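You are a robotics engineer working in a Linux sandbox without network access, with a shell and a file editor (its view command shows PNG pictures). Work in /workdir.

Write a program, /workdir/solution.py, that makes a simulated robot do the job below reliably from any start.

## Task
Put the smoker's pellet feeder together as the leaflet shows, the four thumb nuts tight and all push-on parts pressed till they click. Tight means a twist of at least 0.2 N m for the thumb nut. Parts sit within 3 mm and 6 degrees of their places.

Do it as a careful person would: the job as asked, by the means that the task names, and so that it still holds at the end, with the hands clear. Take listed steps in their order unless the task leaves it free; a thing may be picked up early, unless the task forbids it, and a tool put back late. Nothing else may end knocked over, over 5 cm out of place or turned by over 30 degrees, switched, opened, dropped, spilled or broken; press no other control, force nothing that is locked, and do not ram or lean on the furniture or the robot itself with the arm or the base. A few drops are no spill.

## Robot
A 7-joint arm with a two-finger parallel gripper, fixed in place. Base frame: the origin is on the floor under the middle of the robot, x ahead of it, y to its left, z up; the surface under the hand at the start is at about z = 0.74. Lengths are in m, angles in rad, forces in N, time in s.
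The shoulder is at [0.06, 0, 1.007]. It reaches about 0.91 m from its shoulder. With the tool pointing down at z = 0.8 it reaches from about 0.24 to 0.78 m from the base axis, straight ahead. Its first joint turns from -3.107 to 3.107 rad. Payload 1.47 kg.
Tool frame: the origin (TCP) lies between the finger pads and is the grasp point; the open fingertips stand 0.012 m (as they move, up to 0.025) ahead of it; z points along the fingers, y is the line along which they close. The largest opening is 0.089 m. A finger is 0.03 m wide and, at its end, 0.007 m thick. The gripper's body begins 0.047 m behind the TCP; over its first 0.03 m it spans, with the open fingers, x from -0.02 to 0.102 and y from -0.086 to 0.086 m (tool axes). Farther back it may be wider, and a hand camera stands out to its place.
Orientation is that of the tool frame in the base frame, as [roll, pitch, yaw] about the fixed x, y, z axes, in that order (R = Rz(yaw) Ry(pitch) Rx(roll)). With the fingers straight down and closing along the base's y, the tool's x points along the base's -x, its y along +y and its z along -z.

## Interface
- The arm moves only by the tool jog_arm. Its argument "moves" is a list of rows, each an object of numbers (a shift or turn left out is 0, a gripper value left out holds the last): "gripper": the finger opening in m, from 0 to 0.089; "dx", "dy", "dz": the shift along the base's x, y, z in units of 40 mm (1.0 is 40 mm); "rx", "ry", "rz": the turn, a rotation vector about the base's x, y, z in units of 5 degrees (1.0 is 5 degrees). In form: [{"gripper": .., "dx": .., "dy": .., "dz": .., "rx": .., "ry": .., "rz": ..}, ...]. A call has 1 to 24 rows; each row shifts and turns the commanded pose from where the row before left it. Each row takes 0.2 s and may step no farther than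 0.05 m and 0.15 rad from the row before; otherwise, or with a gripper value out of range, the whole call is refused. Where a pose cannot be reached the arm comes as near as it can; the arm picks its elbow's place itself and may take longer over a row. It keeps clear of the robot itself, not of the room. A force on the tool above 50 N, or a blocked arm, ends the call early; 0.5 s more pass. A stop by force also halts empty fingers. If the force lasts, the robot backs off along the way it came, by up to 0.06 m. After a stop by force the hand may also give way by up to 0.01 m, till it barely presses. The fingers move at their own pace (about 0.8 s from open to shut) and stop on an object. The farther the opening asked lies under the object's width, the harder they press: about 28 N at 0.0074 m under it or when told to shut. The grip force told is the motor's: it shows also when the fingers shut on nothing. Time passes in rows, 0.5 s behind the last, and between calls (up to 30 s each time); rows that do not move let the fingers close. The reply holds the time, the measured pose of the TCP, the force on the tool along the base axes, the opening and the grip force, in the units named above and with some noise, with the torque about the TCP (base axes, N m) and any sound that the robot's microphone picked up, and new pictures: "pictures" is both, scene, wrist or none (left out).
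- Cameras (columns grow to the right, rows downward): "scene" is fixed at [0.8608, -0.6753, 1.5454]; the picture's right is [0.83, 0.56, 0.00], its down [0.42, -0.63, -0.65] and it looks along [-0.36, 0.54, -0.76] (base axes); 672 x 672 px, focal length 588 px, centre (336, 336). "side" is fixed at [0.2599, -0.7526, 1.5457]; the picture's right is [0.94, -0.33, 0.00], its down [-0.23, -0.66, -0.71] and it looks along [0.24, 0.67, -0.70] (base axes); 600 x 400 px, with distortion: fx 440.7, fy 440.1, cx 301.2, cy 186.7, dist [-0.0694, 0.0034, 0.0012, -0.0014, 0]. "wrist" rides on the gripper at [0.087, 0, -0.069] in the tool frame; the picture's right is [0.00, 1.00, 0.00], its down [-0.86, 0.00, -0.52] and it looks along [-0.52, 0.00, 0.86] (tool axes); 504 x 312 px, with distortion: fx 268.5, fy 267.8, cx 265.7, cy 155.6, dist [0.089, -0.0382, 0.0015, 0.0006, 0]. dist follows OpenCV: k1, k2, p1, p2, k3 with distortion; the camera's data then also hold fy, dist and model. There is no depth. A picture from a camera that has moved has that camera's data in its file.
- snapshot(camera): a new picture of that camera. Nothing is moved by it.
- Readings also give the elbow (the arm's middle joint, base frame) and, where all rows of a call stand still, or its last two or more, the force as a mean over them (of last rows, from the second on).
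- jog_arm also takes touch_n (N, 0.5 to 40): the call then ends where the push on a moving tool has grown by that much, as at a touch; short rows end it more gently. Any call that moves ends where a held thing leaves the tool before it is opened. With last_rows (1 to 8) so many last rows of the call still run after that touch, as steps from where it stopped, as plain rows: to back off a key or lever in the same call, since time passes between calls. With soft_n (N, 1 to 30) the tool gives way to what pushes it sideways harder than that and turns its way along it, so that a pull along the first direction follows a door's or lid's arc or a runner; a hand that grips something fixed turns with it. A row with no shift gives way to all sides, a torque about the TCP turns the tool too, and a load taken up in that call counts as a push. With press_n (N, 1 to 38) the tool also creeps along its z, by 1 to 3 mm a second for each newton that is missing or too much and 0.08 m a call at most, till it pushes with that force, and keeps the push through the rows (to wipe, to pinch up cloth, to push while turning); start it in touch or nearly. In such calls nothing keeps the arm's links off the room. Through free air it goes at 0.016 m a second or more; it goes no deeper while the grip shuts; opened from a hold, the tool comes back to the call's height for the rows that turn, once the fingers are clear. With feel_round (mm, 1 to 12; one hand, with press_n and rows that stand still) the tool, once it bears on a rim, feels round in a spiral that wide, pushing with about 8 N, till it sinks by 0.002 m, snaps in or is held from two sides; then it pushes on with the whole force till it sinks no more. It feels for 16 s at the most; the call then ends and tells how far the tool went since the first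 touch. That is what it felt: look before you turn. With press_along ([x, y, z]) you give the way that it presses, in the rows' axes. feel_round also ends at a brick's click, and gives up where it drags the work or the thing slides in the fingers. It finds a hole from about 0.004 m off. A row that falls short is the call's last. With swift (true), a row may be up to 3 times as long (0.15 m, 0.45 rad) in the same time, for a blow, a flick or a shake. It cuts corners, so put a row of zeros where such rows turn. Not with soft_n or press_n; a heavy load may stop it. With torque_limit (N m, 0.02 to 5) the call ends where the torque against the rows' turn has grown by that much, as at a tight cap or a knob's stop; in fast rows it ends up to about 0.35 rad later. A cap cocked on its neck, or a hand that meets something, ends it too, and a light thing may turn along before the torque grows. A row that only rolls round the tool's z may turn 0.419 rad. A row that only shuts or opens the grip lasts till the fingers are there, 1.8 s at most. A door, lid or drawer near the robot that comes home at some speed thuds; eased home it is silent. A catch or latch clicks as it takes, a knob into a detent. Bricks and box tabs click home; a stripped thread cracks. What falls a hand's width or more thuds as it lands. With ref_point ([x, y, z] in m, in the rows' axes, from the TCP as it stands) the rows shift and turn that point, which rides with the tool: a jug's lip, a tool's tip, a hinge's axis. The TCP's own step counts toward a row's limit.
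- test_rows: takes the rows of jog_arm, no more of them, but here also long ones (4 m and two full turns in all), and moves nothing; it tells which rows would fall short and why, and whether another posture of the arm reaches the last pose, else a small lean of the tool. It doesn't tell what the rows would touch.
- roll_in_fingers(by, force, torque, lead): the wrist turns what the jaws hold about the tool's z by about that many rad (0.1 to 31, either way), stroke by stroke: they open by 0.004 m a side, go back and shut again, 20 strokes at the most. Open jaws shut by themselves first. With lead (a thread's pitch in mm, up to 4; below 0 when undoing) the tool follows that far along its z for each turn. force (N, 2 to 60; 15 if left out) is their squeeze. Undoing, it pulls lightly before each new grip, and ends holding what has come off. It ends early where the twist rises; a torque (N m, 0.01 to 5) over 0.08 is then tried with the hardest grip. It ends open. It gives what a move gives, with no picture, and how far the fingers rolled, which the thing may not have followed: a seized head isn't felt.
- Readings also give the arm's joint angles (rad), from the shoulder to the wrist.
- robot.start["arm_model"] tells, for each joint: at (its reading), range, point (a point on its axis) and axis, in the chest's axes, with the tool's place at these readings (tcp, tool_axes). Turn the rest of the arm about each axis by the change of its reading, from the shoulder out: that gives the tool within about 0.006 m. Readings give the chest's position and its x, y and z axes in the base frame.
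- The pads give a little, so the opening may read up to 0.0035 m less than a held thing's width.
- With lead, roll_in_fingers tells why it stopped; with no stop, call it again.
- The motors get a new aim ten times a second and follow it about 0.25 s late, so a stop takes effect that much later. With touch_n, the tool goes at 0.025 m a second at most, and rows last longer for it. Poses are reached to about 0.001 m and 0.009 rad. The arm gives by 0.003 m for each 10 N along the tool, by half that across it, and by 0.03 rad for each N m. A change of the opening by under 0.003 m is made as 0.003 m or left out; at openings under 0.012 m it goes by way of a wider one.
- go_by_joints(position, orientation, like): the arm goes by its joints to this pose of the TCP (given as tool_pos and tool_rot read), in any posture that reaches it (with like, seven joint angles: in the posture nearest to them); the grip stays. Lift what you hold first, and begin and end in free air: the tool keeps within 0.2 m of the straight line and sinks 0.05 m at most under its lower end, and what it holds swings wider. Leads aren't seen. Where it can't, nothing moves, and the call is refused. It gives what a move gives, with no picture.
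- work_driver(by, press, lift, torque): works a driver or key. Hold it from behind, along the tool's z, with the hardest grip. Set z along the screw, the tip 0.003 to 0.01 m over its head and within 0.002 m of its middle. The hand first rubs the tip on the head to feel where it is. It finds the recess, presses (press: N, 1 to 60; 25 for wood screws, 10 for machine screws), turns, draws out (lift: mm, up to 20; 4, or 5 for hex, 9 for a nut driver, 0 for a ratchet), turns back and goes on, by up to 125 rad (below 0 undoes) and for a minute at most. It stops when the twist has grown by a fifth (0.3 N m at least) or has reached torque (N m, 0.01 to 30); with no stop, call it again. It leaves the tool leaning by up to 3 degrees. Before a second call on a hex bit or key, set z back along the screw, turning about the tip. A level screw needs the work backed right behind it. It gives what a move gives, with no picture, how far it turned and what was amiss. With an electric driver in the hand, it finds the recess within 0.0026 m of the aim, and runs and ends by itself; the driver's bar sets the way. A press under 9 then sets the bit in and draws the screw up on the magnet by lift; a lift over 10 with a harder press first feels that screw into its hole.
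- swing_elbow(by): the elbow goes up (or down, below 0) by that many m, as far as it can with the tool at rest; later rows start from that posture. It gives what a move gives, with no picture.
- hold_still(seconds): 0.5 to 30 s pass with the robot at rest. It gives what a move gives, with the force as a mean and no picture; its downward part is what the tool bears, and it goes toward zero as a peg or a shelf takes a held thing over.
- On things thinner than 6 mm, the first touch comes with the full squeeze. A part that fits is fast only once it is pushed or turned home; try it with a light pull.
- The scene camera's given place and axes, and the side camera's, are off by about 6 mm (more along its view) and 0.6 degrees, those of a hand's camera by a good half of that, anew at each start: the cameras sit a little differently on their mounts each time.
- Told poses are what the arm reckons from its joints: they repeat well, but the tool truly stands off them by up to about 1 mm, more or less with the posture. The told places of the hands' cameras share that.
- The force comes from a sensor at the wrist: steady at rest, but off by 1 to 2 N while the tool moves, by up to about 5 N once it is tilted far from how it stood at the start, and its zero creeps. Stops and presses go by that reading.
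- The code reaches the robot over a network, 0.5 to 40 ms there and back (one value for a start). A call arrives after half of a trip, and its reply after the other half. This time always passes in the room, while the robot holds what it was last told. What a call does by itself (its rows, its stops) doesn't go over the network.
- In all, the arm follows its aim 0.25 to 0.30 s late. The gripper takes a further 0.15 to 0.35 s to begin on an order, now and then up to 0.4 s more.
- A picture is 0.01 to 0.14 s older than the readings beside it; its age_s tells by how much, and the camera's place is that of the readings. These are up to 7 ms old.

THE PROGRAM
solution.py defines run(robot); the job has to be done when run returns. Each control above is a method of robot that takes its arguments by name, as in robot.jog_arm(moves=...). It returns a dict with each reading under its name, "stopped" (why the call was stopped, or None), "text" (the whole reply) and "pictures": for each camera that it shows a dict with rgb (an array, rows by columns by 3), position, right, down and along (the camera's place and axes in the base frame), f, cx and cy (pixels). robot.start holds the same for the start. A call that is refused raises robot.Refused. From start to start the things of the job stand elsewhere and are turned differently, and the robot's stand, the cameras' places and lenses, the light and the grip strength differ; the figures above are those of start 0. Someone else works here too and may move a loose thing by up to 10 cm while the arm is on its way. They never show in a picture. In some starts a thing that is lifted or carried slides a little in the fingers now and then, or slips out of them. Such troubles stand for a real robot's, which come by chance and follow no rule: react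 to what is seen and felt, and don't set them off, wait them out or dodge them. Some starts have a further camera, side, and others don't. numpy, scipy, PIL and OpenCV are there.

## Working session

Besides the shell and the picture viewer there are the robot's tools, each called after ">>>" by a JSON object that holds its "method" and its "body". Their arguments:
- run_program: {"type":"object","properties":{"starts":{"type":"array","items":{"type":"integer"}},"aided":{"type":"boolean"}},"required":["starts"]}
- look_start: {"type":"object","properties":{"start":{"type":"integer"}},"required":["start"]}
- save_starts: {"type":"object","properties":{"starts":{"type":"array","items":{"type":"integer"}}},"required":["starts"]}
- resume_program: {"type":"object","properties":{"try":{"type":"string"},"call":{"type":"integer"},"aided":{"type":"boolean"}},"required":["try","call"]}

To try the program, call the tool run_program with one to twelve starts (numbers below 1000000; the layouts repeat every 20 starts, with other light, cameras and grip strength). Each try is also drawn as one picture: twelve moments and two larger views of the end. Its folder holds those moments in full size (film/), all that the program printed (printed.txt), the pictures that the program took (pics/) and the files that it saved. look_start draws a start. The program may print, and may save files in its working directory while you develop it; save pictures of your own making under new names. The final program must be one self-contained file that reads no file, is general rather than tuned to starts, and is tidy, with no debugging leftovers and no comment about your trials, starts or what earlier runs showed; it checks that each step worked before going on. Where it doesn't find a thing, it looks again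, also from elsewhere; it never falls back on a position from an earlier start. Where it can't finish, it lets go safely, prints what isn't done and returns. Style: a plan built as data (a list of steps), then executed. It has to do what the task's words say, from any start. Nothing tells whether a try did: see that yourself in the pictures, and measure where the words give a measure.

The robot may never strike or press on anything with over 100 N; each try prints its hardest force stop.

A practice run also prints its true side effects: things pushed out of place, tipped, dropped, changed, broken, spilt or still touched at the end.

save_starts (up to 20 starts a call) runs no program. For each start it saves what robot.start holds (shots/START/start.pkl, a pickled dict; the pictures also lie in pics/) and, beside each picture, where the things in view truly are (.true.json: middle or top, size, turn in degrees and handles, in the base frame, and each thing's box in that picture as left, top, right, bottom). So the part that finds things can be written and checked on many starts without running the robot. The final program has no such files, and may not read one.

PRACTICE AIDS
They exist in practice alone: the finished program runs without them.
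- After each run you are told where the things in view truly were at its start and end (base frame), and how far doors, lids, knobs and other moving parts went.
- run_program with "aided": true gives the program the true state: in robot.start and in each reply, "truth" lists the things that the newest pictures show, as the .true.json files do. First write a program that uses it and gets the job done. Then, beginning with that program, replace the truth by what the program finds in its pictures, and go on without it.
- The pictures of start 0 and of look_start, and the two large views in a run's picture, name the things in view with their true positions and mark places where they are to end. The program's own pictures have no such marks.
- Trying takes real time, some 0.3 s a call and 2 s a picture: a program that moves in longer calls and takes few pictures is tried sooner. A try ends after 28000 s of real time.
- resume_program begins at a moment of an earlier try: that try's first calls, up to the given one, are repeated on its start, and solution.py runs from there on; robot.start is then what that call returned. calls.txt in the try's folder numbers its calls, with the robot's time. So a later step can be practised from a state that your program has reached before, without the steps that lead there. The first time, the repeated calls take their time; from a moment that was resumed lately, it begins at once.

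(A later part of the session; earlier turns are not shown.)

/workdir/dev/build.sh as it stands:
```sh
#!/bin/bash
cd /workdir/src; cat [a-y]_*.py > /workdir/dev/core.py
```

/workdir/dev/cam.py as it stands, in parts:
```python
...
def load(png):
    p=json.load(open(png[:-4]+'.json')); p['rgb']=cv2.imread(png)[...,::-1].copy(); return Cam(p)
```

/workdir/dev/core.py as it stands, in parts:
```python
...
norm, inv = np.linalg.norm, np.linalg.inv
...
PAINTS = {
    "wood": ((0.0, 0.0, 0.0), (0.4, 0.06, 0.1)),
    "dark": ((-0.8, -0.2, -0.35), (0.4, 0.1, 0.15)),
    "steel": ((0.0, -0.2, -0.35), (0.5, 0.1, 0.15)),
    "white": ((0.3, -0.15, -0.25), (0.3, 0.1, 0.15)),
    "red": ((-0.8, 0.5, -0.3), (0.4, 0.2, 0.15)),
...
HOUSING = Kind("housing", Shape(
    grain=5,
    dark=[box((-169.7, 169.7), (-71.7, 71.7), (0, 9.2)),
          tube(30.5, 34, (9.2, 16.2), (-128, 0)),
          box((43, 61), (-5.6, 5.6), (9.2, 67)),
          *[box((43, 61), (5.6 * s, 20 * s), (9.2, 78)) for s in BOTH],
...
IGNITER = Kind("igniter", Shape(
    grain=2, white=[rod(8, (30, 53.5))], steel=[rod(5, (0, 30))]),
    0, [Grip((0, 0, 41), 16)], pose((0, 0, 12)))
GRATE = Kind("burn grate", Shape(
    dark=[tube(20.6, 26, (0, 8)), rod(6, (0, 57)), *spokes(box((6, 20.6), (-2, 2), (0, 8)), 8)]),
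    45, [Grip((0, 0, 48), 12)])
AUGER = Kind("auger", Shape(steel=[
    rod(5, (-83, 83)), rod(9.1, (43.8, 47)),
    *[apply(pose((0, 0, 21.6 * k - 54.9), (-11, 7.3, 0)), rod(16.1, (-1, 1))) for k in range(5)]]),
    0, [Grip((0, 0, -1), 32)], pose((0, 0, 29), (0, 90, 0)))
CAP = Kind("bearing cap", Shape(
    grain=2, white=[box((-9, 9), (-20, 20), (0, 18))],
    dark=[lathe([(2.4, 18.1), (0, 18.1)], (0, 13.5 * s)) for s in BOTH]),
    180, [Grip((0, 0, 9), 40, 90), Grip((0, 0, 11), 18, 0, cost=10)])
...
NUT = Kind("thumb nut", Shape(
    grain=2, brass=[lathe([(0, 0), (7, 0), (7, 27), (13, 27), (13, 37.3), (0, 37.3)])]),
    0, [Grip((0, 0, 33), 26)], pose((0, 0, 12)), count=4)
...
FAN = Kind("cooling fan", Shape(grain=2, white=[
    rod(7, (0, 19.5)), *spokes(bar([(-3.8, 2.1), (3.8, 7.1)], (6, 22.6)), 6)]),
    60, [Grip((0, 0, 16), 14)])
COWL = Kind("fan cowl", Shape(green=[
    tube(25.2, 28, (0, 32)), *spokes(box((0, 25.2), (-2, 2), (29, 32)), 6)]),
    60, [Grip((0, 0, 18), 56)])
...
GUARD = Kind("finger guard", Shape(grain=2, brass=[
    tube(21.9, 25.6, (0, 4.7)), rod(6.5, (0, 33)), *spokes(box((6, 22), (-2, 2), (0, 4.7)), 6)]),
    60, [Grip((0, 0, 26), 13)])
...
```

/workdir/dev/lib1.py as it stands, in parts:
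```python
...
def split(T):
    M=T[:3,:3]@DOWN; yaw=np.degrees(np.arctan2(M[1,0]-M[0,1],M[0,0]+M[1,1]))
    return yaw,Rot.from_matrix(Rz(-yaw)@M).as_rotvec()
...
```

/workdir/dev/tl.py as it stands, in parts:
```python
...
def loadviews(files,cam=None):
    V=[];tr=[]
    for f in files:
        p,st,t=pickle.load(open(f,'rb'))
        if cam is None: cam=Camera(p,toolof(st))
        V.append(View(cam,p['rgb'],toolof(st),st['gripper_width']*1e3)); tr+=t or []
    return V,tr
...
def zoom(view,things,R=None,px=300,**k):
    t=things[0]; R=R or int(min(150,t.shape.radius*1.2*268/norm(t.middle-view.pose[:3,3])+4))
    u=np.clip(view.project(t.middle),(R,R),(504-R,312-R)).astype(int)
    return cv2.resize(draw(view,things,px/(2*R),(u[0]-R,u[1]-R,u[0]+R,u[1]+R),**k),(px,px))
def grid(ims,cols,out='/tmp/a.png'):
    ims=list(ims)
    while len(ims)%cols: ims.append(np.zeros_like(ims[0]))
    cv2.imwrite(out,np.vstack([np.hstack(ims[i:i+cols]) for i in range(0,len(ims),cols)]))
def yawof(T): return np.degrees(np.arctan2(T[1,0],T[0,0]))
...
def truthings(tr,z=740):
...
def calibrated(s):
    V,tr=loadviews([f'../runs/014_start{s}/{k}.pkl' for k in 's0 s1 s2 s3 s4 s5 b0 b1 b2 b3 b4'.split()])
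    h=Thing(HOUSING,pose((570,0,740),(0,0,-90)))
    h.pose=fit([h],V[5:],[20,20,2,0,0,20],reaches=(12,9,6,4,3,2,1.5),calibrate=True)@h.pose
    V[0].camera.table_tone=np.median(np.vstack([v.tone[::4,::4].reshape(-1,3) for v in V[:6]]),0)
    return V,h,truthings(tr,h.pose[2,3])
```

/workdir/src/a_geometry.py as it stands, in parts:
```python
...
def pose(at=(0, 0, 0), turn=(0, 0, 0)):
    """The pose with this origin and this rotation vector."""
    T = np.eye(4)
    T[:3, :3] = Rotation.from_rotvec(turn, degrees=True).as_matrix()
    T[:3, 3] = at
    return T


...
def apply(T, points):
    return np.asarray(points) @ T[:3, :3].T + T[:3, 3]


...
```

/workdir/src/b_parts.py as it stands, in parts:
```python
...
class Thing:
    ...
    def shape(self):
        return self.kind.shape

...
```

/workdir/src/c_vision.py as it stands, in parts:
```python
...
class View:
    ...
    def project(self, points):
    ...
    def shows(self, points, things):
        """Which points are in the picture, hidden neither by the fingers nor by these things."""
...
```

View /workdir/start0/pics/000_scene.png

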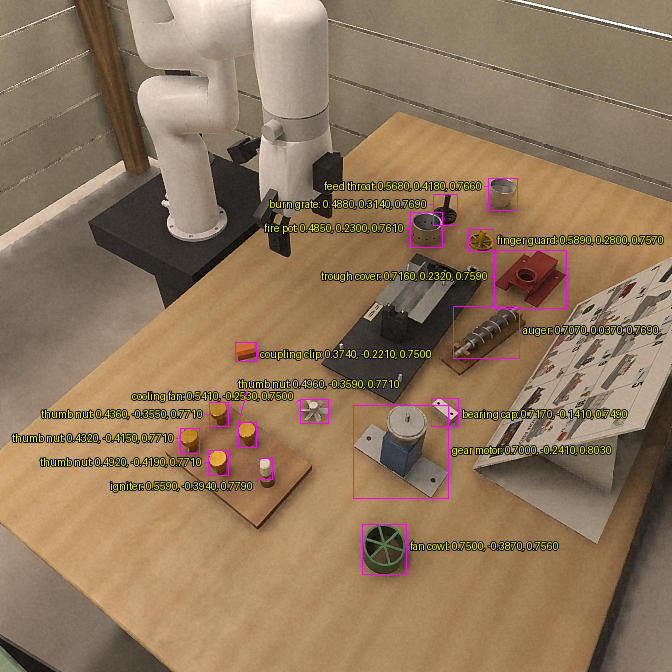

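```bash
cd /workdir/dev; ./build.sh; cat > paints.py <<'E'
from tl import *
import collections
data={}
S=collections.defaultdict(list)
for s in range(12):
    V,h,T=calibrated(s)
    data[s]=(V[0].camera.mount,V[0].camera.table_tone,h.pose,[(t.kind.name,t.pose) for t in T])
    print(s,V[0].camera.table_tone, h.pose[:3,3],yawof(h.pose))
    for t in [h]+T:
        for v in V:
            sk=apply(t.pose,t.shape.skin[:1500]); sh=v.shows(sk,[h]+T)
            if sh.sum()<20: continue
            px=np.round(v.project(sk[sh])).astype(int)
            tone=v.tone[px[:,1],px[:,0]]-v.camera.table_tone
            for p in set(t.shape.skin_paints[:1500][sh]):
                S[(t.kind.name,list(PAINTS)[p],s)].append(tone[t.shape.skin_paints[:1500][sh]==p])
    S[('table','wood',s)]=[v.tone[::8,::8].reshape(-1,3)-v.camera.table_tone for v in V[:6]]
pickle.dump(data,open('cal12.pkl','wb')); pickle.dump({k:np.vstack(v) for k,v in S.items()},open('tones.pkl','wb'))
for key in sorted(set(k[:2] for k in S),key=lambda k:k[1]):
    A=np.vstack([np.vstack(S[key+(s,)]) for s in range(12) if key+(s,) in S])
    med=np.array([np.median(np.vstack(S[key+(s,)]),0) for s in range(12) if key+(s,) in S])
    q=np.percentile(A,[16,50,84],axis=0)
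    print('%-15s %-7s'%key,q[1],(q[2]-q[0])/2,'between',med.std(0))
E
time python3 paints.py
```

```text
0 [4.76 0.19 0.31] [569.58  -0.16 739.89] -90.00188885292691
1 [4.89 0.15 0.28] [570.06   0.3  739.01] -89.97893733245596
2 [4.87 0.18 0.27] [570.28  -0.19 739.16] -90.1713764557533
3 [4.85 0.14 0.27] [570.7    0.35 739.48] -89.8836547131863
4 [4.85 0.18 0.28] [570.05   0.05 739.69] -89.91680577461499
5 [4.75 0.17 0.28] [570.01  -0.28 739.33] -89.89816010131696
6 [4.93 0.14 0.22] [570.41   0.69 740.05] -89.75230345990708
7 [4.84 0.2  0.29] [569.91  -0.12 740.2 ] -90.09365279297764
8 [4.83 0.19 0.32] [570.1   -0.01 740.33] -90.08270442109566
9 [4.86 0.17 0.28] [569.1   -0.86 738.84] -90.22093076365273
10 [4.89 0.14 0.23] [569.92  -0.36 739.99] -90.20349292555831
11 [4.85 0.13 0.27] [569.64   0.3  739.27] -89.98666140878481
gear motor      blue    [-0.52 -0.18 -0.28] [0.31 0.07 0.07] between [0.1  0.02 0.02]
thumb nut       brass   [-0.18  0.08  0.45] [0.36 0.08 0.19] between [0.11 0.02 0.02]
finger guard    brass   [-0.34  0.08  0.49] [0.26 0.04 0.21] between [0.04 0.   0.03]
bearing cap     dark    [ 0.01 -0.11 -0.17] [0.26 0.01 0.02] between [0.11 0.01 0.01]
gear motor      dark    [-0.17 -0.11 -0.19] [0.28 0.03 0.04] between [0.13 0.03 0.02]
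burn grate      dark    [-0.75 -0.03 -0.1 ] [0.26 0.03 0.05] between [0.05 0.01 0.02]
housing         dark    [-0.54 -0.12 -0.23] [0.29 0.02 0.04] between [0.03 0.   0.01]
fan cowl        green   [-0.55 -0.27  0.05] [0.31 0.12 0.04] between [0.12 0.03 0.02]
coupling clip   orange  [-0.27  0.31  0.2 ] [0.3  0.1  0.12] between [0.07 0.02 0.02]
trough cover    red     [-0.61  0.43 -0.15] [0.25 0.13 0.05] between [0.05 0.04 0.02]
igniter         steel   [-0.36  0.09  0.03] [0.17 0.04 0.05] between [0.06 0.01 0.02]
auger           steel   [-0.29 -0.05 -0.14] [0.33 0.08 0.1 ] between [0.04 0.01 0.02]
housing         steel   [ 0.02 -0.14 -0.23] [0.28 0.01 0.02] between [0.05 0.01 0.01]
feed throat     steel   [-0.16 -0.07 -0.16] [0.23 0.07 0.1 ] between [0.05 0.01 0.02]
gear motor      steel   [ 0.04 -0.14 -0.23] [0.26 0.03 0.04] between [0.05 0.   0.01]
fire pot        steel   [-0.28 -0.07 -0.14] [0.28 0.09 0.14] between [0.05 0.03 0.04]
bearing cap     white   [ 0.02 -0.07 -0.13] [0.33 0.05 0.07] between [0.04 0.01 0.02]
cooling fan     white   [ 0.15 -0.1  -0.18] [0.21 0.03 0.04] between [0.06 0.   0.01]
igniter         white   [ 0.14 -0.04 -0.09] [0.24 0.05 0.07] between [0.06 0.01 0.02]
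housing         white   [ 0.32 -0.1  -0.15] [0.13 0.01 0.01] between [0.04 0.   0.01]
table           wood    [-0.  0.  0.] [0.33 0.07 0.12] between [0. 0. 0.]
real	0m47.366s
user	1m18.814s
sys	0m7.275s
```

```bash
cd /workdir/dev; cat >> tl.py <<'E'
def cached(s):
    mount,tone,hp,T=pickle.load(open('cal12.pkl','rb'))[s]
    V,tr=loadviews([f'../runs/014_start{s}/{k}.pkl' for k in 's0 s1 s2 s3 s4 s5 b0 b1 b2 b3 b4'.split()])
    V[0].camera.mount=mount; V[0].camera.table_tone=tone
    return V,Thing(HOUSING,hp),truthings(tr,hp[2,3])
E
cat > t1.py <<'E'
from tl import *
cam=pickle.load(open('cam0.pkl','rb'))
V,h,T=cached(0); cam=V[0].camera
ims=[]
for nm,kind,tags in (('grate',GRATE,'180_-10 90_0'),('guard',GUARD,'180_-10 90_0'),('fan',FAN,'180_-10 90_0'),('cowl',COWL,'140_-30 0_20'),('auger',AUGER,'180_-10 90_0'),('ign',IGNITER,'180_-10 90_0'),('nut',NUT,'180_-10 90_0'),('cap',CAP,'170_-15 270_0')):
    vs,tr=loadviews([f'../runs/008_start0/{nm}_{t}.pkl' for t in tags.split()],cam)
    for v in vs:
        c=[t for t in T if t.kind is kind]; t=min(c,key=lambda t:norm(v.project(t.middle)-(252,156)))
        ims.append(zoom(v,[t],px=330))
grid(ims,4)
E
python3 t1.py
```

```text
(no output)
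```

View /tmp/a.png

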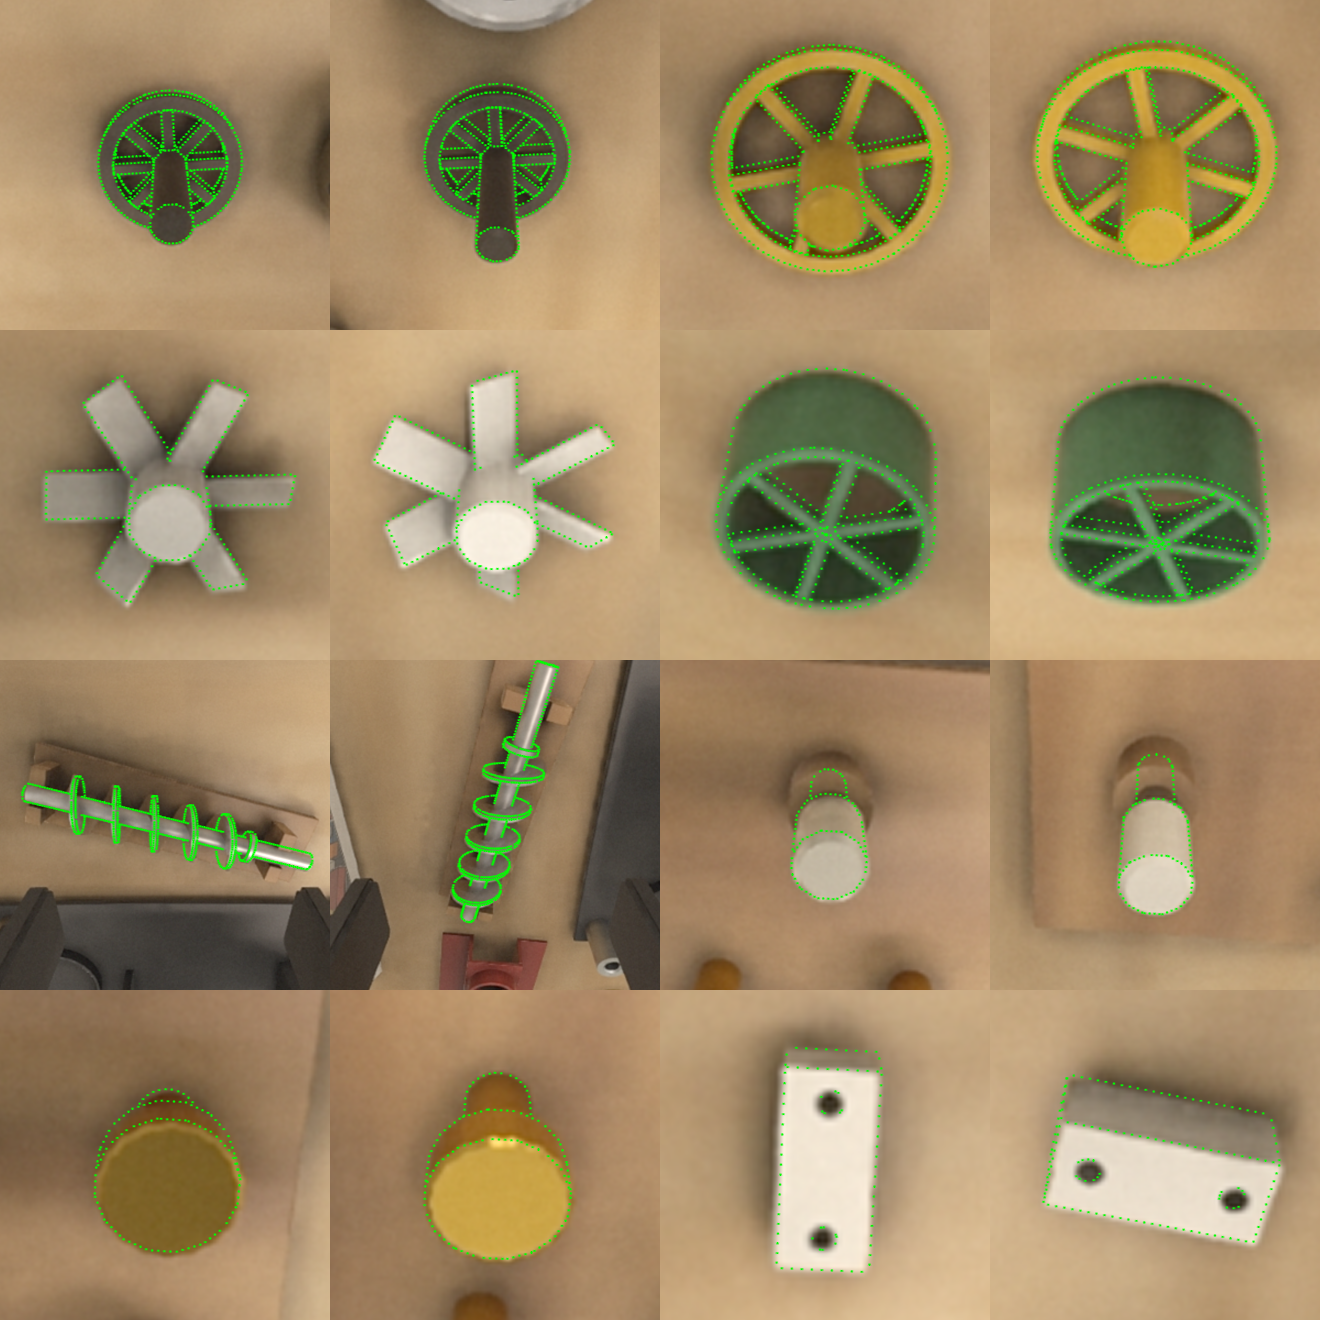

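```bash
cd /workdir/runs; for r in 009 010 011 012 013; do echo "== $r"; sed -n '/^def run/,$p' ${r}_start0/solution.py; done; cat 009_start0/printed.txt | cut -c1-170
```

```text
== 009
def run(robot):
    a=Arm(robot)
    h=pick(a,'pot',(485.1,230.4),740,22,270,60); place(a,'pot',onbase(-128,0,8),h,270,14,60,15)
    h=pick(a,'ign',(558.8,-393.7),752,36,270,16); place(a,'ign',onbase(-152,54,12),h,235,36,16,25)
    h=pick(a,'grate',(488.1,314.9),740,43,270,12); place(a,'grate',onbase(-128,0,10),h,270,46,12,10)
    h=pick(a,'auger',(707.1,37.7),769,-3.5,254.5,32); place(a,'auger',onbase(-5,0,72),h,270,22,32,6)
    h=pick(a,'cap',(717.6,-140.3),740,3,257,40); place(a,'cap',onbase(52,0,77),h,270,12,40,25)
    h=pick(a,'cover',(716.7,233.1),740,8,262.6,44); place(a,'cover',onbase(-18,0,67.5),h,270,28,44,10)
== 010
def run(robot):
    a=Arm(robot)
    h=pick(a,'nut',(491.7,-418.7),752,29,180,26,12); place(a,'nut',onbase(-58,-36,70),h,180,20,26,0,False)
    press(a,5); pr(a,'press5')
    a.snap('n0')
    for i in range(3):
        a.last=robot.roll_in_fingers(by=1.0,lead=1.0); pr(a,'roll'); print(a.last['tool_rot'],a.last['joint angles'][6])
    for i in range(3):
        a.last=robot.roll_in_fingers(by=12.0,lead=1.0,torque=0.3); pr(a,'roll'); print(a.last['tool_rot'],a.last['joint angles'][6])
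    a.snap('n1')
== 011
def run(robot):
    a=Arm(robot); a.go(shifted(a.aim,40))
    h=pick(a,'nut',(496,-358.8),752,29,180,26,12); S=onbase(-58,36,70); place2(a,'nut',S,h,255,20,26,0,False); screw(a,S,180,75)
    h=pick(a,'motor',(699.9,-250.2),740,96,86.3,56); place2(a,'motor',onbase(128,0,9),h,90,24,56,8)
    h=pick(a,'nut',(436,-354.8),752,29,180,26,12); S=onbase(128,58,12); place2(a,'nut3',S,h,205,20,26,0,False); screw(a,S,180,25); a.snap('nut3_r')
== 012
def run(robot):
    a=Arm(robot); a.go(shifted(a.aim,60)); a.grip(.034)
    S=onbase(128,-58,12)
    a.travel(tool([S[0],S[1],.85],180))
    for yaw in (180,160,145,135,200,215,225):
        a.go(tool([S[0],S[1],.835],yaw),settle=1); down(a,40); pr(a,'probe%d'%yaw); a.go(tool([S[0],S[1],.835],yaw))
    a.go(tool([S[0],S[1],.9],180))
    a.go(tool([S[0],S[1],.9],30)); a.go(tool([S[0],S[1],.835],30),settle=1); print(a.last['text'])
    for yaw in (0,-10,-20,-30):
        print(yaw,robot.test_rows(moves=[{'rz':(yaw-30)/5}])['text'])
    a.go(tool([S[0],S[1],.9],30))
    h=pick(a,'nut',(432,-414.5),752,29,180,26,12); place2(a,'nut4',S,h,30,20,26,0,False)
    for k in range(70):
        a.jog([{'rz':-4},{'rz':-3.6},{'gripper':.032},{'rz':4},{'rz':3.6},{'gripper':0}]*4,torque_limit=.2); pr(a,' strokes%d'%k)
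        if a.last['stopped']: print(a.last['text']); break
    a.aim=a.T
    if a.last['gripper_width']<.028:
        for i in range(3):
            a.jog([{'rz':-.2} for i in range(8)],torque_limit=.3); pr(a,' tight'); print(a.last['tool_rot']); a.aim=a.T
    a.grip(.036); pr(a,' open'); a.aim=a.T; a.go(shifted(a.aim,70),step=.01,settle=2)
    h=pick(a,'clip',(374,-220.5),740,3,232.75,22); place2(a,'clip',onbase(80.5,0,63.7),h,270,20,22,25)
    h=pick(a,'fan',(541.2,-252.3),740,10,180,14); place2(a,'fan',onbase(128,0,120),h,180,24,14,25)
    c=np.array([.7509,-.3865,.74]); yaw=azim(c)+180; G=tool(c,yaw,-25); t=tip(56)
    G[:3,3]=c+[0,0,.018]-G[:3,2]*(t-10)*1e-3; print('stretch',stretch(G))
    P=G.copy(); P[:3,3]-=G[:3,2]*.05; a.grip(.074); a.travel(P); a.snap('cowl_p'); exact(a,P); D=G.copy(); D[:3,3]+=a.aim[:3,3]-P[:3,3]; a.go(D,step=.008,settle=2); a.grip(0); pr(a,'cowl grip'); a.snap('cowl_g')
    off=a.pos-c; a.go(shifted(a.aim,35),step=.01,settle=2); pr(a,'cowl lift')
    carry(a,'cowl',onbase(128,0,117),off,G[:3,:3],35,56,25)
    h=pick(a,'throat',(568.1,419.1),740,38,220,58); place2(a,'throat',onbase(14,0,97.5),h,180,20,58,25)
    h=pick(a,'guard',(589.5,280.1),740,20,200,13); place2(a,'guard',onbase(14,0,133.5),h,180,30,13,25)
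    for i,(x,y) in enumerate(((14,180),(100,180),(-100,180),(100,30),(0,30))):
        a.travel(view(onbase(x,0,100),y,0,.2),z=1.0,settle=3); a.snap('end%d'%i)
== 013
def run(robot):
    a=Arm(robot); a.go(shifted(a.aim,60)); a.grip(.034)
    S=onbase(128,-58,12)
    a.travel(tool([S[0],S[1],.85],20))
    for yaw in (0,20,28,35,45,-18):
        a.go(tool([S[0],S[1],.822],yaw),settle=1); down(a,22); pr(a,'probe%d'%yaw); a.go(tool([S[0],S[1],.822],yaw))
    a.go(tool([S[0],S[1],.9],30))
    h=pick(a,'nut',(432,-414.5),752,29,180,26,12); place2(a,'nut4',S+[.0012,.001,0],h,22,20,26,0,False)
    a.jog([{}]*4,press_n=7,feel_round=3); pr(a,' feel'); print(a.last['text']); a.aim=a.T
    a.jog([{}]*2); pr(a,' rest')
    a.jog([{'dz':.1}]); pr(a,' up4')
    a.grip(.033); z=.8125; a.aim=a.T; a.go(tool([S[0],S[1],.830],22),step=.005); exact(a,tool([S[0],S[1],z],22)); a.grip(0); pr(a,'regrip')
    for k in range(30):
        a.jog([{'rz':-4,'dz':-.0014},{'rz':-4,'dz':-.0014},{},{'gripper':.032},{'rz':4},{'rz':4},{'gripper':0}]*3,torque_limit=.15); pr(a,' strokes%d'%k)
        if a.last['stopped']: print(a.last['text']); break
    a.aim=a.T; a.grip(.032); z=a.pos[2]; a.go(tool([S[0],S[1],z],22),settle=1); a.grip(0); pr(a,'regrip')
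    for i in range(14):
        a.jog([{'rz':-.5},{},{}]); pr(a,' tight'); print(a.last['tool_rot'])
    a.grip(.036); pr(a,' open'); a.aim=a.T; a.go(shifted(a.aim,70),step=.01,settle=2)
    h=pick(a,'clip',(374,-220.5),740,3,232.75,22); place2(a,'clip',onbase(80.5,0,63.7),h,270,20,22,15)
    a.grip(0); S=tool(onbase(80.5,0,83.7+25),270); exact(a,shifted(S,10)); down(a,14); pr(a,'top')
    for f in (15,20,25,30,35,40):
        push(a,f); pr(a,'push%d'%f)
    a.go(shifted(a.aim,40),settle=3); a.snap('clip_e')
SHORT [0.4851 0.2304 0.95  ] 0.0022113344387495806 None 0.2296, 0.9487]
tool_rot: [-3.138, 0.0, 1.571]
ft_force: [-0.2, 0.4, 0.1]
wrist_torque: [-0.05, -0.05, 0.0]
gripper_width: 0.0739
grip_force: 0.0
joint angles: [-0.164, 0.087, 0.677, 2.012, -0.061, 1.065, -1.031]
elbow: [0.131, 0.0221, 1.2951]
joints allow a turn about the tool's z of: [4.014, -2.618]
chest position: [0.0, 0.0, 1.007]
chest axes: [[1.0, 0.0, 0.0], [0.0, 1.0, 0.0], [0.0, 0.0, 1.0]]
pot grip 19.0 p [484.9 230.3 782.5] F [-0.1, -0.1, 0.0] M [0.01, 0.0, 0.0] w 0.0597 27.9  
pot lift 20.9 p [485.1 230.4 817.4] F [-0.3, 0.2, -2.5] M [-0.02, -0.05, 0.0] w 0.0597 27.8  
pot seat tcp [570.1 128.2 790.5]
 above 27.6 p [570.4 128.3 804.9] F [-0.2, 0.5, -2.1] M [-0.07, -0.03, 0.0] w 0.0597 27.8  
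 touch 30.2 p [569.9 128.4 791.7] F [0.2, 0.0, -2.0] M [0.01, 0.02, 0.01] w 0.0597 27.8 stopped in row 10: the force on the tool changed by as much as was asked; the comm
 press8 32.4 p [570.7 128.7 791.5] F [-2.4, -0.3, 7.2] M [-0.03, 0.14, 0.01] w 0.0597 27.7  
 press15 34.6 p [570.8 128.6 791.5] F [-5.5, -1.3, 12.9] M [-0.04, 0.2, 0.02] w 0.0597 27.6  
 open 36.4 p [570.7 128.5 791.7] F [0.1, -0.1, 0.5] M [0.03, 0.01, 0.0] w 0.0703 0.1  
SHORT [0.5707 0.1285 0.8417] 0.008036168241145785 None .002, 1.569]
ft_force: [-0.5, -0.1, 0.5]
mean force: [-0.4, -0.09, 0.32]
wrist_torque: [0.02, -0.08, -0.01]
gripper_width: 0.0703
grip_force: 0.0
joint angles: [-0.298, 0.417, 0.586, 1.983, -0.307, 0.829, -1.11]
elbow: [0.2201, -0.019, 1.2569]
joints allow a turn about the tool's z of: [4.538, -2.443]
chest position: [0.0, 0.0, 1.007]
chest axes: [[1.0, 0.0, 0.0], [0.0, 1.0, 0.0], [0.0, 0.0, 1.0]]
ign grip 50.1 p [ 558.8 -394.1  813. ] F [0.0, -0.2, 0.7] M [0.02, -0.04, 0.0] w 0.0158 27.4  
ign lift 51.9 p [ 559.2 -393.7  847.6] F [-0.5, 0.1, -0.3] M [-0.02, -0.07, -0.01] w 0.0158 28.0  
ign seat tcp [624.1 152.2 813. ]
 above 59.3 p [624.3 152.3 849.1] F [-0.4, -0.1, 0.1] M [0.02, -0.07, 0.0] w 0.0158 28.4  
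 touch 61.3 p [624.6 152.2 840.8] F [-0.1, 0.3, -0.6] M [-0.08, 0.01, 0.0] w 0.0158 28.6 stopped in row 7: the force on the tool changed by as much as was asked; the comm
 press8 63.5 p [624.7 151.8 815.1] F [-0.2, 0.3, 0.0] M [-0.02, 0.0, 0.0] w 0.0158 27.5  
 press25 65.7 p [624.5 152.  813.7] F [-14.4, -4.3, 25.0] M [-0.13, 0.32, 0.03] w 0.0158 27.8  {'heard': 'snap'}
 open 67.7 p [624.4 152.  813.7] F [-0.3, 0.1, 0.2] M [-0.01, -0.04, 0.0] w 0.0257 0.1  
SHORT [0.6244 0.152  0.8637] 0.014006070112633322 None 0.0, 0.963]
ft_force: [0.2, -0.1, 0.4]
mean force: [-0.19, -0.04, 0.4]
wrist_torque: [0.02, 0.02, 0.0]
gripper_width: 0.0257
grip_force: 0.0
joint angles: [-0.12, 0.552, 0.459, 1.698, -0.288, 0.958, -0.517]
elbow: [0.2551, -0.0001, 1.2321]
joints allow a turn about the tool's z of: [3.84, -2.967]
chest position: [0.0002, -0.0, 1.0069]
chest axes: [[1.0, 0.0, 0.0], [0.0, 1.0, 0.0], [0.0, 0.0, 1.0]]
grate grip 82.0 p [487.6 314.4 807.6] F [0.1, 0.0, 0.4] M [0.03, 0.0, 0.01] w 0.0119 27.1  
grate lift 83.8 p [487.6 314.8 843.1] F [-0.1, -0.2, -0.9] M [0.03, -0.02, 0.0] w 0.0119 28.0  
grate seat tcp [570.1 128.2 817.6]
 above 92.2 p [569.3 128.4 863. ] F [-0.1, 0.0, -0.8] M [0.01, -0.01, 0.0] w 0.0119 27.2  
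 touch 98.1 p [569.6 128.7 819.5] F [0.3, -0.1, 0.8] M [0.03, 0.05, 0.0] w 0.0119 27.6 stopped in row 24: the force on the tool changed by as much as was asked; the comma
 press8 100.3 p [570.2 129.  819.5] F [-1.7, -0.5, 7.3] M [0.04, 0.09, 0.0] w 0.0119 27.7  
 press10 102.5 p [570.3 129.  819.5] F [-2.6, -0.6, 9.4] M [0.0, 0.13, 0.0] w 0.0119 27.9  
 open 104.5 p [570.2 128.9 819.5] F [0.4, -0.3, 0.2] M [0.04, 0.05, 0.01] w 0.0221 0.1  
SHORT [0.5702 0.1289 0.8695] 0.005309425580983401 None 004, 1.567]
ft_force: [-0.1, 0.1, 0.4]
mean force: [-0.2, 0.06, 0.41]
wrist_torque: [-0.01, -0.01, 0.0]
gripper_width: 0.0221
grip_force: 0.1
joint angles: [-0.253, 0.349, 0.543, 1.96, -0.232, 0.894, -1.157]
elbow: [0.2039, -0.009, 1.267]
joints allow a turn about the tool's z of: [4.363, -2.443]
chest position: [0.0002, -0.0, 1.0069]
chest axes: [[1.0, 0.0, 0.0], [0.0, 1.0, 0.0], [0.0, 0.0, 1.0]]
auger grip 118.1 p [706.8  37.6 790.8] F [0.3, 0.0, 0.3] M [-0.01, 0.01, 0.03] w 0.0314 28.0  
auger lift 120.0 p [706.4  37.5 825.5] F [-0.1, -0.2, -1.2] M [0.03, -0.02, 0.0] w 0.0314 27.5  
auger seat tcp [570.1   5.2 833.8]
 above 128.5 p [570.    6.3 855.8] F [-0.3, -0.2, -1.3] M [0.03, -0.04, 0.0] w 0.0314 27.5  
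 touch 132.0 p [570.4   5.9 833.5] F [0.1, 0.1, -0.3] M [-0.02, -0.01, 0.01] w 0.0314 27.7 stopped in row 14: the force on the tool changed by as much as was asked; the c
 press8 134.2 p [570.6   5.8 833.5] F [-3.4, -0.5, 6.2] M [0.03, 0.03, 0.02] w 0.0314 28.0  
 press6 136.4 p [570.6   5.8 833.5] F [-2.1, -0.4, 4.3] M [0.02, 0.03, 0.03] w 0.0314 27.9  
 open 138.5 p [570.5   5.9 833.5] F [-0.1, -0.3, 0.3] M [0.05, -0.02, 0.01] w 0.0416 0.0  
SHORT [0.5705 0.0059 0.8835] 0.0030166206257997807 None .004, 1.572]
ft_force: [-0.5, -0.3, 0.7]
mean force: [-0.38, -0.09, 0.6]
wrist_torque: [0.06, -0.07, 0.0]
gripper_width: 0.0416
grip_force: 0.2
joint angles: [-0.45, 0.26, 0.489, 2.011, -0.15, 0.906, -1.454]
elbow: [0.1788, -0.03, 1.2781]
joints allow a turn about the tool's z of: [4.538, -2.094]
chest position: [0.0002, -0.0, 1.0069]
chest axes: [[1.0, 0.0, 0.0], [0.0, 1.0, 0.0], [0.0, 0.0, 1.0]]
cap grip 153.7 p [ 717.5 -139.8  766.5] F [-0.3, 0.4, 0.6] M [-0.05, -0.06, 0.01] w 0.0399 27.6  
cap lift 155.5 p [ 717.9 -139.6  801.7] F [-0.1, -0.3, 0.3] M [0.05, -0.02, 0.0] w 0.0399 27.5  
cap seat tcp [570.1 -51.8 843.5]
 above 161.4 p [570.4 -51.8 856.3] F [0.0, -0.1, -0.2] M [0.02, -0.01, 0.0] w 0.0399 27.6  
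 touch 163.0 p [570.7 -51.5 850.9] F [-0.2, 0.5, 0.0] M [0.0, 0.02, 0.0] w 0.0399 27.6 stopped in row 5: the force on the tool changed by as much as was asked; the comman
 press8 165.2 p [570.7 -51.4 845. ] F [-3.0, 1.4, 7.6] M [-0.01, 0.02, 0.0] w 0.0399 28.3  
 press25 167.4 p [570.2 -51.1 844. ] F [-14.6, 2.2, 24.3] M [0.04, 0.14, -0.08] w 0.0399 28.2  {'heard': 'snap'}
 open 169.5 p [570.1 -51.1 844. ] F [-0.4, 0.3, 0.4] M [-0.04, -0.07, 0.0] w 0.0505 0.1  
SHORT [ 0.5701 -0.0511  0.894 ] 0.012548306658669196 None  1.569]
ft_force: [-0.2, 0.0, -0.1]
mean force: [-0.31, -0.08, 0.16]
wrist_torque: [0.01, -0.02, 0.0]
gripper_width: 0.0505
grip_force: 0.2
joint angles: [-0.522, 0.262, 0.45, 1.998, -0.15, 0.911, -1.564]
elbow: [0.177, -0.0411, 1.278]
joints allow a turn about the tool's z of: [4.712, -1.571]
chest position: [0.0001, -0.0002, 1.0071]
chest axes: [[1.0, 0.0, 0.0], [0.0, 1.0, 0.0], [0.0, 0.0, 1.0]]
cover grip 184.7 p [716.6 232.8 771.5] F [-1.0, 0.0, 0.4] M [0.03, -0.06, 0.03] w 0.0449 27.5  
cover lift 186.5 p [716.3 233.2 806.6] F [-0.6, 0.2, -1.2] M [-0.02, -0.09, 0.01] w 0.0449 27.1  
cover seat tcp [570.1  18.2 839. ]
 above 195.3 p [569.7  18.  867.5] F [-0.5, -0.3, -0.7] M [0.05, -0.07, 0.01] w 0.0449 27.1  
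 touch 199.2 p [570.2  17.5 839.2] F [-0.4, 0.4, 0.3] M [0.06, 0.0, 0.0] w 0.0449 27.6 stopped in row 17: the force on the tool changed by as much as was asked; the comma
 press8 201.4 p [570.7  17.9 839.2] F [0.1, -0.2, 4.8] M [0.28, 0.22, 0.01] w 0.0449 27.7  
 press10 203.6 p [571.1  17.6 839.1] F [-5.0, -0.6, 9.8] M [0.22, -0.22, 0.09] w 0.0449 27.8  
 open 205.2 p [570.9  17.5 839. ] F [-0.1, -0.2, 0.1] M [0.04, -0.03, 0.0] w 0.0545 0.0  
SHORT [0.5709 0.0175 0.889 ] 0.0049859803449271685 None , 1.572]
ft_force: [0.0, -0.2, 0.6]
mean force: [-0.17, -0.15, 0.53]
wrist_torque: [0.03, -0.01, 0.0]
gripper_width: 0.0545
grip_force: 0.1
joint angles: [-0.403, 0.25, 0.464, 2.009, -0.14, 0.911, -1.436]
elbow: [0.1779, -0.024, 1.279]
joints allow a turn about the tool's z of: [4.538, -2.094]
chest position: [0.0001, -0.0002, 1.0071]
chest axes: [[1.0, 0.0, 0.0], [0.0, 1.0, 0.0], [0.0, 0.0, 1.0]]
```

```bash
cd /workdir/runs; cat 012_start0/printed.txt | cut -c1-200 | grep -v stroke | head -90; cat 013_start0/printed.txt | cut -c1-200 | head -40
```

```text
probe180 816.7 p [ 512.3 -128.1  795.1] F [-0.1, -0.1, 0.5] M [0.02, -0.02, 0.01] w 0.0327 0.1  
probe160 822.7 p [ 512.7 -127.9  810.7] F [-0.4, 0.3, 0.9] M [0.0, -0.03, 0.01] w 0.0327 0.0 stopped in row 15: the force on the tool changed b 
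probe145 828.1 p [ 511.5 -127.5  813.7] F [-0.5, 0.2, 1.0] M [0.01, -0.02, 0.02] w 0.0327 0.1 stopped in row 14: the force on the tool changed b 
probe135 833.3 p [ 512.2 -127.9  813.4] F [-0.5, 0.3, 0.7] M [-0.01, -0.01, 0.0] w 0.0327 0.1 stopped in row 13: the force on the tool changed b 
probe200 840.3 p [ 512.1 -127.8  810.4] F [-0.4, 0.4, 0.9] M [-0.03, -0.02, 0.0] w 0.0327 0.1 stopped in row 15: the force on the tool changed b 
probe215 845.7 p [ 512.5 -128.   813.7] F [-0.7, 0.4, 0.8] M [-0.06, -0.07, 0.0] w 0.0327 0.2 stopped in row 14: the force on the tool changed b 
probe225 851.0 p [ 512.  -128.1  813.7] F [-0.5, 0.8, 0.8] M [-0.08, -0.04, 0.01] w 0.0327 0.0 stopped in row 14: the force on the tool changed b 
t: 859.2
tool_pos: [0.5115, -0.1275, 0.835]
tool_rot: [-3.14, 0.0, -2.613]
ft_force: [-0.1, -0.3, 0.6]
wrist_torque: [0.06, -0.02, 0.0]
gripper_width: 0.0327
grip_force: 0.0
joint angles: [0.014, 0.195, -0.291, 2.224, 0.082, 0.73, 2.278]
elbow: [0.167, -0.014, 1.2851]
joints allow a turn about the tool's z of: [0.873, -5.411]
chest position: [0.0, 0.0, 1.007]
chest axes: [[1.0, 0.0, 0.0], [0.0, 1.0, 0.0], [0.0, 0.0, 1.0]]
0 every row is in reach
-10 every row is in reach
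-20 every row is in reach
-30 every row is in reach
nut grip 872.0 p [ 432.2 -414.8  806. ] F [0.0, 0.0, 0.6] M [-0.01, -0.02, 0.0] w 0.0261 27.6  
nut lift 873.9 p [ 432.2 -414.5  840.7] F [0.4, 0.4, -0.1] M [-0.05, 0.05, -0.01] w 0.0261 27.8  
nut4 seat tcp [ 512.1 -127.8  806. ]
 above 885.5 p [ 513.  -128.   825.7] F [-0.1, 0.1, 0.1] M [-0.01, -0.01, 0.0] w 0.0261 27.8  
 touch 887.4 p [ 512.6 -128.   818.7] F [-0.4, -0.1, 0.3] M [-0.01, 0.06, 0.0] w 0.0261 27.7 stopped in row 6: the force on the tool changed by 
t: 912.6
tool_pos: [0.5122, -0.1289, 0.8207]
tool_rot: [-3.138, 0.002, 3.072]
ft_force: [-0.4, -0.3, 1.3]
wrist_torque: [0.04, 0.0, 0.01]
gripper_width: 0.0
grip_force: 22.8
joint angles: [0.04, 0.234, -0.319, 2.225, 0.108, 0.695, 2.857]
elbow: [0.1769, -0.012, 1.2812]
joints allow a turn about the tool's z of: [0.175, -6.109]
chest position: [0.0, 0.0, 1.007]
chest axes: [[1.0, 0.0, 0.0], [0.0, 1.0, 0.0], [0.0, 0.0, 1.0]]
stopped in row 8: the held thing left the tool; the commanded pose is now the measured one
 tight 914.8 p [ 512.5 -128.7  820.7] F [0.0, -0.1, 0.2] M [0.03, -0.01, -0.01] w 0.0 22.6  
[-3.138, 0.0, 2.928]
 tight 917.0 p [ 512.5 -128.8  820.8] F [0.2, 0.1, 0.0] M [0.0, 0.03, 0.0] w 0.0 22.3  
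[-3.14, 0.0, 2.791]
 tight 919.2 p [ 512.9 -129.7  821. ] F [0.2, 0.3, 0.5] M [-0.04, 0.02, 0.0] w 0.0 22.7  
[-3.136, 0.0, 2.649]
 open 920.6 p [ 512.4 -128.9  821. ] F [0.5, 0.5, 0.2] M [-0.06, 0.07, -0.01] w 0.036 0.0  
clip grip 944.8 p [ 373.6 -220.7  767.7] F [0.3, 0.1, 0.7] M [0.0, 0.06, -0.01] w 0.0221 28.2  
clip lift 946.7 p [ 374.  -220.4  803.1] F [0.2, 0.1, 0.2] M [-0.01, 0.03, -0.01] w 0.0221 28.6  
clip seat tcp [570.1 -80.3 831.4]
 above 956.6 p [570.6 -79.8 851.5] F [0.3, 0.0, 0.4] M [0.0, 0.04, -0.01] w 0.0221 27.7  
 touch 959.4 p [570.2 -81.  834.8] F [0.1, -1.2, -0.2] M [0.02, 0.03, -0.01] w 0.0221 28.0 stopped in row 11: the force on the tool changed b 
 touch8 960.9 p [570.2 -80.9 832.9] F [-0.9, -0.5, 0.7] M [-0.07, 0.01, -0.01] w 0.0221 28.1 stopped in row 5: the force on the tool changed by 
 push 963.7 p [570.2 -80.9 832.9] F [-2.1, -1.0, 3.1] M [-0.05, 0.12, -0.01] w 0.0221 28.0 stopped in row 11: the force on the tool changed b 
 open 965.3 p [570.2 -80.9 832.9] F [0.4, 0.0, 0.1] M [0.01, 0.05, -0.01] w 0.032 0.1  
fan grip 981.7 p [ 541.4 -252.8  775.2] F [0.4, 0.2, -0.3] M [-0.02, 0.05, -0.01] w 0.0139 28.5  
fan lift 983.5 p [ 541.3 -252.3  810. ] F [0.4, 0.4, 0.7] M [-0.05, 0.05, -0.01] w 0.0139 27.2  
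fan seat tcp [ 570.1 -127.8  895.2]
 above 991.7 p [ 569.9 -128.1  919.2] F [0.1, 0.0, 0.2] M [0.01, 0.02, -0.01] w 0.0139 27.7  
 touch 994.9 p [ 570.1 -128.2  898. ] F [0.1, -0.1, 0.6] M [-0.04, -0.02, -0.01] w 0.0139 28.3 stopped in row 13: the force on the tool changed b 
 touch8 996.4 p [ 570.4 -128.2  898. ] F [0.2, -0.3, 0.7] M [0.05, 0.04, -0.01] w 0.0139 27.7 stopped in row 5: the force on the tool changed by 
 push 999.9 p [ 570.4 -128.4  895.4] F [2.6, -1.6, 0.6] M [-0.09, -0.08, 0.0] w 0.0139 28.0 stopped in row 14: the force on the tool changed b {'heard': 'snap'}
 open 1001.0 p [ 569.3 -127.6  895.5] F [0.6, 0.7, 0.6] M [-0.06, 0.08, 0.0] w 0.0241 0.0  
stretch 0.615262876956393
cowl grip 1016.5 p [ 747.  -384.2  768. ] F [0.4, -0.1, 0.7] M [0.06, 0.08, -0.01] w 0.0541 26.9  
cowl lift 1018.3 p [ 746.9 -384.3  803.8] F [0.3, -0.2, -0.1] M [0.05, 0.04, -0.01] w 0.0541 27.9  
cowl seat tcp [ 566.2 -125.5  885. ]
 above 1026.8 p [ 566.4 -125.6  920.1] F [0.3, -0.3, 0.0] M [0.06, 0.05, 0.0] w 0.0541 27.9  
 touch 1031.3 p [ 566.2 -126.   886.3] F [0.0, -0.1, 0.9] M [0.03, 0.04, 0.0] w 0.0541 27.8 stopped in row 19: the force on the tool changed b 
 touch8 1032.7 p [ 566.4 -126.1  886.3] F [-0.1, 0.0, 1.2] M [0.03, 0.08, -0.01] w 0.0541 27.8 stopped in row 4: the force on the tool changed by 
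 push 1035.7 p [ 566.1 -126.2  884.8] F [-2.3, 0.3, -0.3] M [-0.03, -0.27, -0.01] w 0.0541 27.4 stopped in row 12: the force on the tool changed b {'heard': 'snap'}
 open 1037.1 p [ 566.4 -125.9  885.5] F [0.4, 0.0, 0.3] M [0.03, 0.07, -0.02] w 0.0663 0.0  
throat grip 1050.3 p [567.9 419.  798.9] F [0.3, -0.1, 0.6] M [0.01, 0.04, 0.0] w 0.0561 27.8  
throat lift 1052.1 p [567.8 418.8 834. ] F [0.5, -0.1, -0.4] M [0.02, 0.07, -0.01] w 0.0561 27.2  
throat seat tcp [570.1 -13.8 896.4]
 above 1061.9 p [570.4 -13.1 916.4] F [0.3, 0.0, -0.1] M [0.01, 0.04, -0.01] w 0.0561 27.7  
 touch 1065.3 p [570.5 -14.4 894.6] F [1.7, -0.9, -0.7] M [-0.05, 0.06, -0.01] w 0.0561 27.5 stopped in row 13: the force on the tool changed b 
 touch8 1067.0 p [570.6 -14.1 893.9] F [0.7, -1.0, 1.2] M [0.0, 0.05, -0.01] w 0.0561 27.4 stopped in row 5: the force on the tool changed by 
 push 1070.4 p [571.2 -14.5 891.8] F [1.6, -1.7, 1.2] M [-0.18, -0.04, -0.02] w 0.0561 27.2 stopped in row 14: the force on the tool changed b 
 open 1071.6 p [569.5 -14.1 891.4] F [0.6, 0.5, 0.4] M [-0.07, 0.08, -0.01] w 0.0677 0.2  
guard grip 1086.8 p [589.  279.9 785.2] F [0.1, 0.1, 0.9] M [-0.03, 0.02, -0.01] w 0.0129 28.0  
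guard lift 1088.6 p [588.9 280.3 819.6] F [0.5, 0.3, 0.4] M [-0.03, 0.07, -0.01] w 0.0129 27.6  
guard seat tcp [570.1 -13.8 918.7]
 above 1097.5 p [570.3 -14.3 949. ] F [0.2, 0.3, 0.2] M [-0.04, 0.02, -0.01] w 0.0129 28.1  
 touch 1102.0 p [570.5 -13.5 916.1] F [0.5, 0.1, 0.6] M [-0.03, 0.04, 0.0] w 0.0129 27.8 stopped in row 18: the force on the tool changed b 
 touch8 1103.4 p [570.9 -13.5 916. ] F [-0.1, 0.2, 0.5] M [-0.02, 0.01, -0.01] w 0.0129 27.5 stopped in row 4: the force on the tool changed by 
 push 1107.2 p [571.5 -14.1 908.8] F [-2.4, -0.2, 24.1] M [0.02, 0.09, 0.0] w 0.0129 28.0  
 open 1108.8 p [572.1 -14.3 908.9] F [0.2, 0.4, 0.3] M [-0.05, 0.03, -0.01] w 0.0228 0.0  
SHORT [572.1 -14.3 958.9] [ -5.2   0.3 -16.9] None []
probe0 819.3 p [ 512.8 -127.   800.6] F [0.1, 0.1, 0.7] M [-0.01, 0.02, 0.0] w 0.0327 0.1  
probe20 824.5 p [ 513.4 -127.1  801.3] F [0.6, 0.1, 0.4] M [0.0, 0.08, 0.01] w 0.0327 0.0  
probe28 829.6 p [ 513.1 -127.2  801.3] F [0.1, 0.2, 0.3] M [-0.03, 0.02, 0.0] w 0.0327 0.1  
probe35 834.3 p [ 513.  -126.9  806.6] F [-0.3, -0.2, 0.7] M [0.04, -0.02, 0.0] w 0.0327 0.1 stopped in row 12: the force on the tool changed b 
probe45 839.3 p [ 511.4 -129.3  813.1] F [-1.4, 1.2, 0.8] M [-0.13, -0.06, 0.0] w 0.0327 0.0 stopped in row 8: the force on the tool changed by 
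SHORT [ 512.1 -127.8  822. ] [-0.2 -5.3  6. ] stopped in row 13: the force on the tool passed its limit at 50 N (the readings are from after the stop); the commanded pose is now the measured one []
probe-18 849.6 p [ 512.  -133.1  828.2] F [-1.3, 0.4, 1.0] M [-0.03, -0.02, 0.03] w 0.0337 0.1 stopped in row 3: the force on the tool changed by {'stops so far': '1, the hardest at 50 N'}
nut grip 873.6 p [ 431.9 -414.1  805.5] F [0.2, -0.3, 0.5] M [0.04, 0.02, 0.0] w 0.0261 27.9  {'stops so far': '1, the hardest at 50 N'}
nut lift 875.5 p [ 432.  -414.4  840.4] F [0.1, 0.1, -0.6] M [0.0, 0.01, -0.01] w 0.0261 28.1  {'stops so far': '1, the hardest at 50 N'}
nut4 seat tcp [ 513.3 -126.8  805.5]
 above 886.9 p [ 513.4 -127.8  825.6] F [0.6, 0.1, 0.1] M [0.0, 0.1, 0.0] w 0.0261 28.1  {'stops so far': '1, the hardest at 50 N'}
 touch 889.2 p [ 513.1 -128.2  814. ] F [0.1, -0.8, -0.7] M [-0.02, 0.03, 0.0] w 0.0261 27.7 stopped in row 8: the force on the tool changed by {'stops so far': '1, the hardest at 50 N'}
 feel 907.0 p [ 513.9 -127.8  806.2] F [-2.2, -0.9, 7.2] M [-0.02, 0.15, -0.01] w 0.0257 27.8  {'the tool went since the first touch': [0.0003, 0.0006, 0.0001], 'stops so far': '1, the hardest at 50 N
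t: 907.0
tool_pos: [0.5139, -0.1278, 0.8062]
tool_rot: [-3.138, -0.003, -2.754]
ft_force: [-2.2, -0.9, 7.2]
mean force: [-0.8, -0.85, 6.43]
wrist_torque: [-0.02, 0.15, -0.01]
gripper_width: 0.0257
grip_force: 27.8
joint angles: [-0.105, 0.26, -0.169, 2.227, 0.063, 0.658, 2.436]
elbow: [0.1842, -0.022, 1.277]
joints allow a turn about the tool's z of: [0.698, -6.283]
the tool went since the first touch: [0.0003, 0.0006, 0.0001]
chest position: [-0.0002, 0.0, 1.007]
chest axes: [[1.0, 0.0, 0.0002], [0.0, 1.0, 0.0], [-0.0002, 0.0, 1.0]]
stops so far: 1, the hardest at 50 N
 rest 908.0 p [ 514.1 -127.8  806.2] F [-2.0, -1.1, 6.8] M [0.01, 0.1, -0.01] w 0.0257 28.1  {'stops so far': '1, the hardest at 50 N'}
 up4 908.8 p [ 513.3 -126.7  806.6] F [0.2, -0.4, -0.2] M [0.07, 0.02, -0.01] w 0.0257 28.2  {'stops so far': '1, the hardest at 50 N'}
regrip 914.0 p [ 511.8 -127.8  812.3] F [0.0, 0.6, 0.2] M [-0.08, 0.0, 0.0] w 0.0 22.3  {'stops so far': '1, the hardest at 50 N'}
 strokes0 923.7 p [ 512.5 -127.9  811.6] F [0.1, 0.1, 0.1] M [-0.01, 0.02, -0.01] w 0.0 22.7  {'stops so far': '1, the hardest at 50 N'}
 strokes1 933.5 p [ 512.4 -127.9  811.2] F [0.3, 0.0, 0.3] M [0.02, 0.05, 0.0] w 0.0 22.4  {'stops so far': '1, the hardest at 50 N'}
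 strokes2 943.1 p [ 512.2 -127.5  811.1] F [0.2, 0.2, 0.4] M [-0.01, 0.03, -0.01] w 0.0 23.4  {'stops so far': '1, the hardest at 50 N'}
 strokes3 952.9 p [ 512.2 -128.1  810.5] F [0.1, -0.3, 0.4] M [0.05, 0.01, -0.01] w 0.0 22.2  {'stops so far': '1, the hardest at 50 N'}
 strokes4 962.5 p [ 512.3 -127.9  809.1] F [0.4, -0.4, 0.6] M [0.06, 0.05, -0.01] w 0.0 22.2  {'stops so far': '1, the hardest at 50 N'}
 strokes5 972.1 p [ 512.3 -127.5  808.8] F [-0.1, 0.3, 0.6] M [-0.03, -0.02, -0.01] w 0.0 22.3  {'stops so far': '1, the hardest at 50 N'}
 strokes6 981.7 p [ 512.3 -127.6  808.3] F [0.4, 0.0, 0.5] M [0.0, 0.05, -0.01] w 0.0 22.5  {'stops so far': '1, the hardest at 50 N'}
 strokes7 991.3 p [ 512.1 -127.7  807.8] F [0.1, 0.0, 0.3] M [0.02, 0.02, -0.01] w 0.0 22.8  {'stops so far': '1, the hardest at 50 N'}
 strokes8 1000.9 p [ 512.6 -128.2  807. ] F [0.1, 0.4, 0.6] M [-0.05, 0.01, -0.01] w 0.0 22.8  {'stops so far': '1, the hardest at 50 N'}
```

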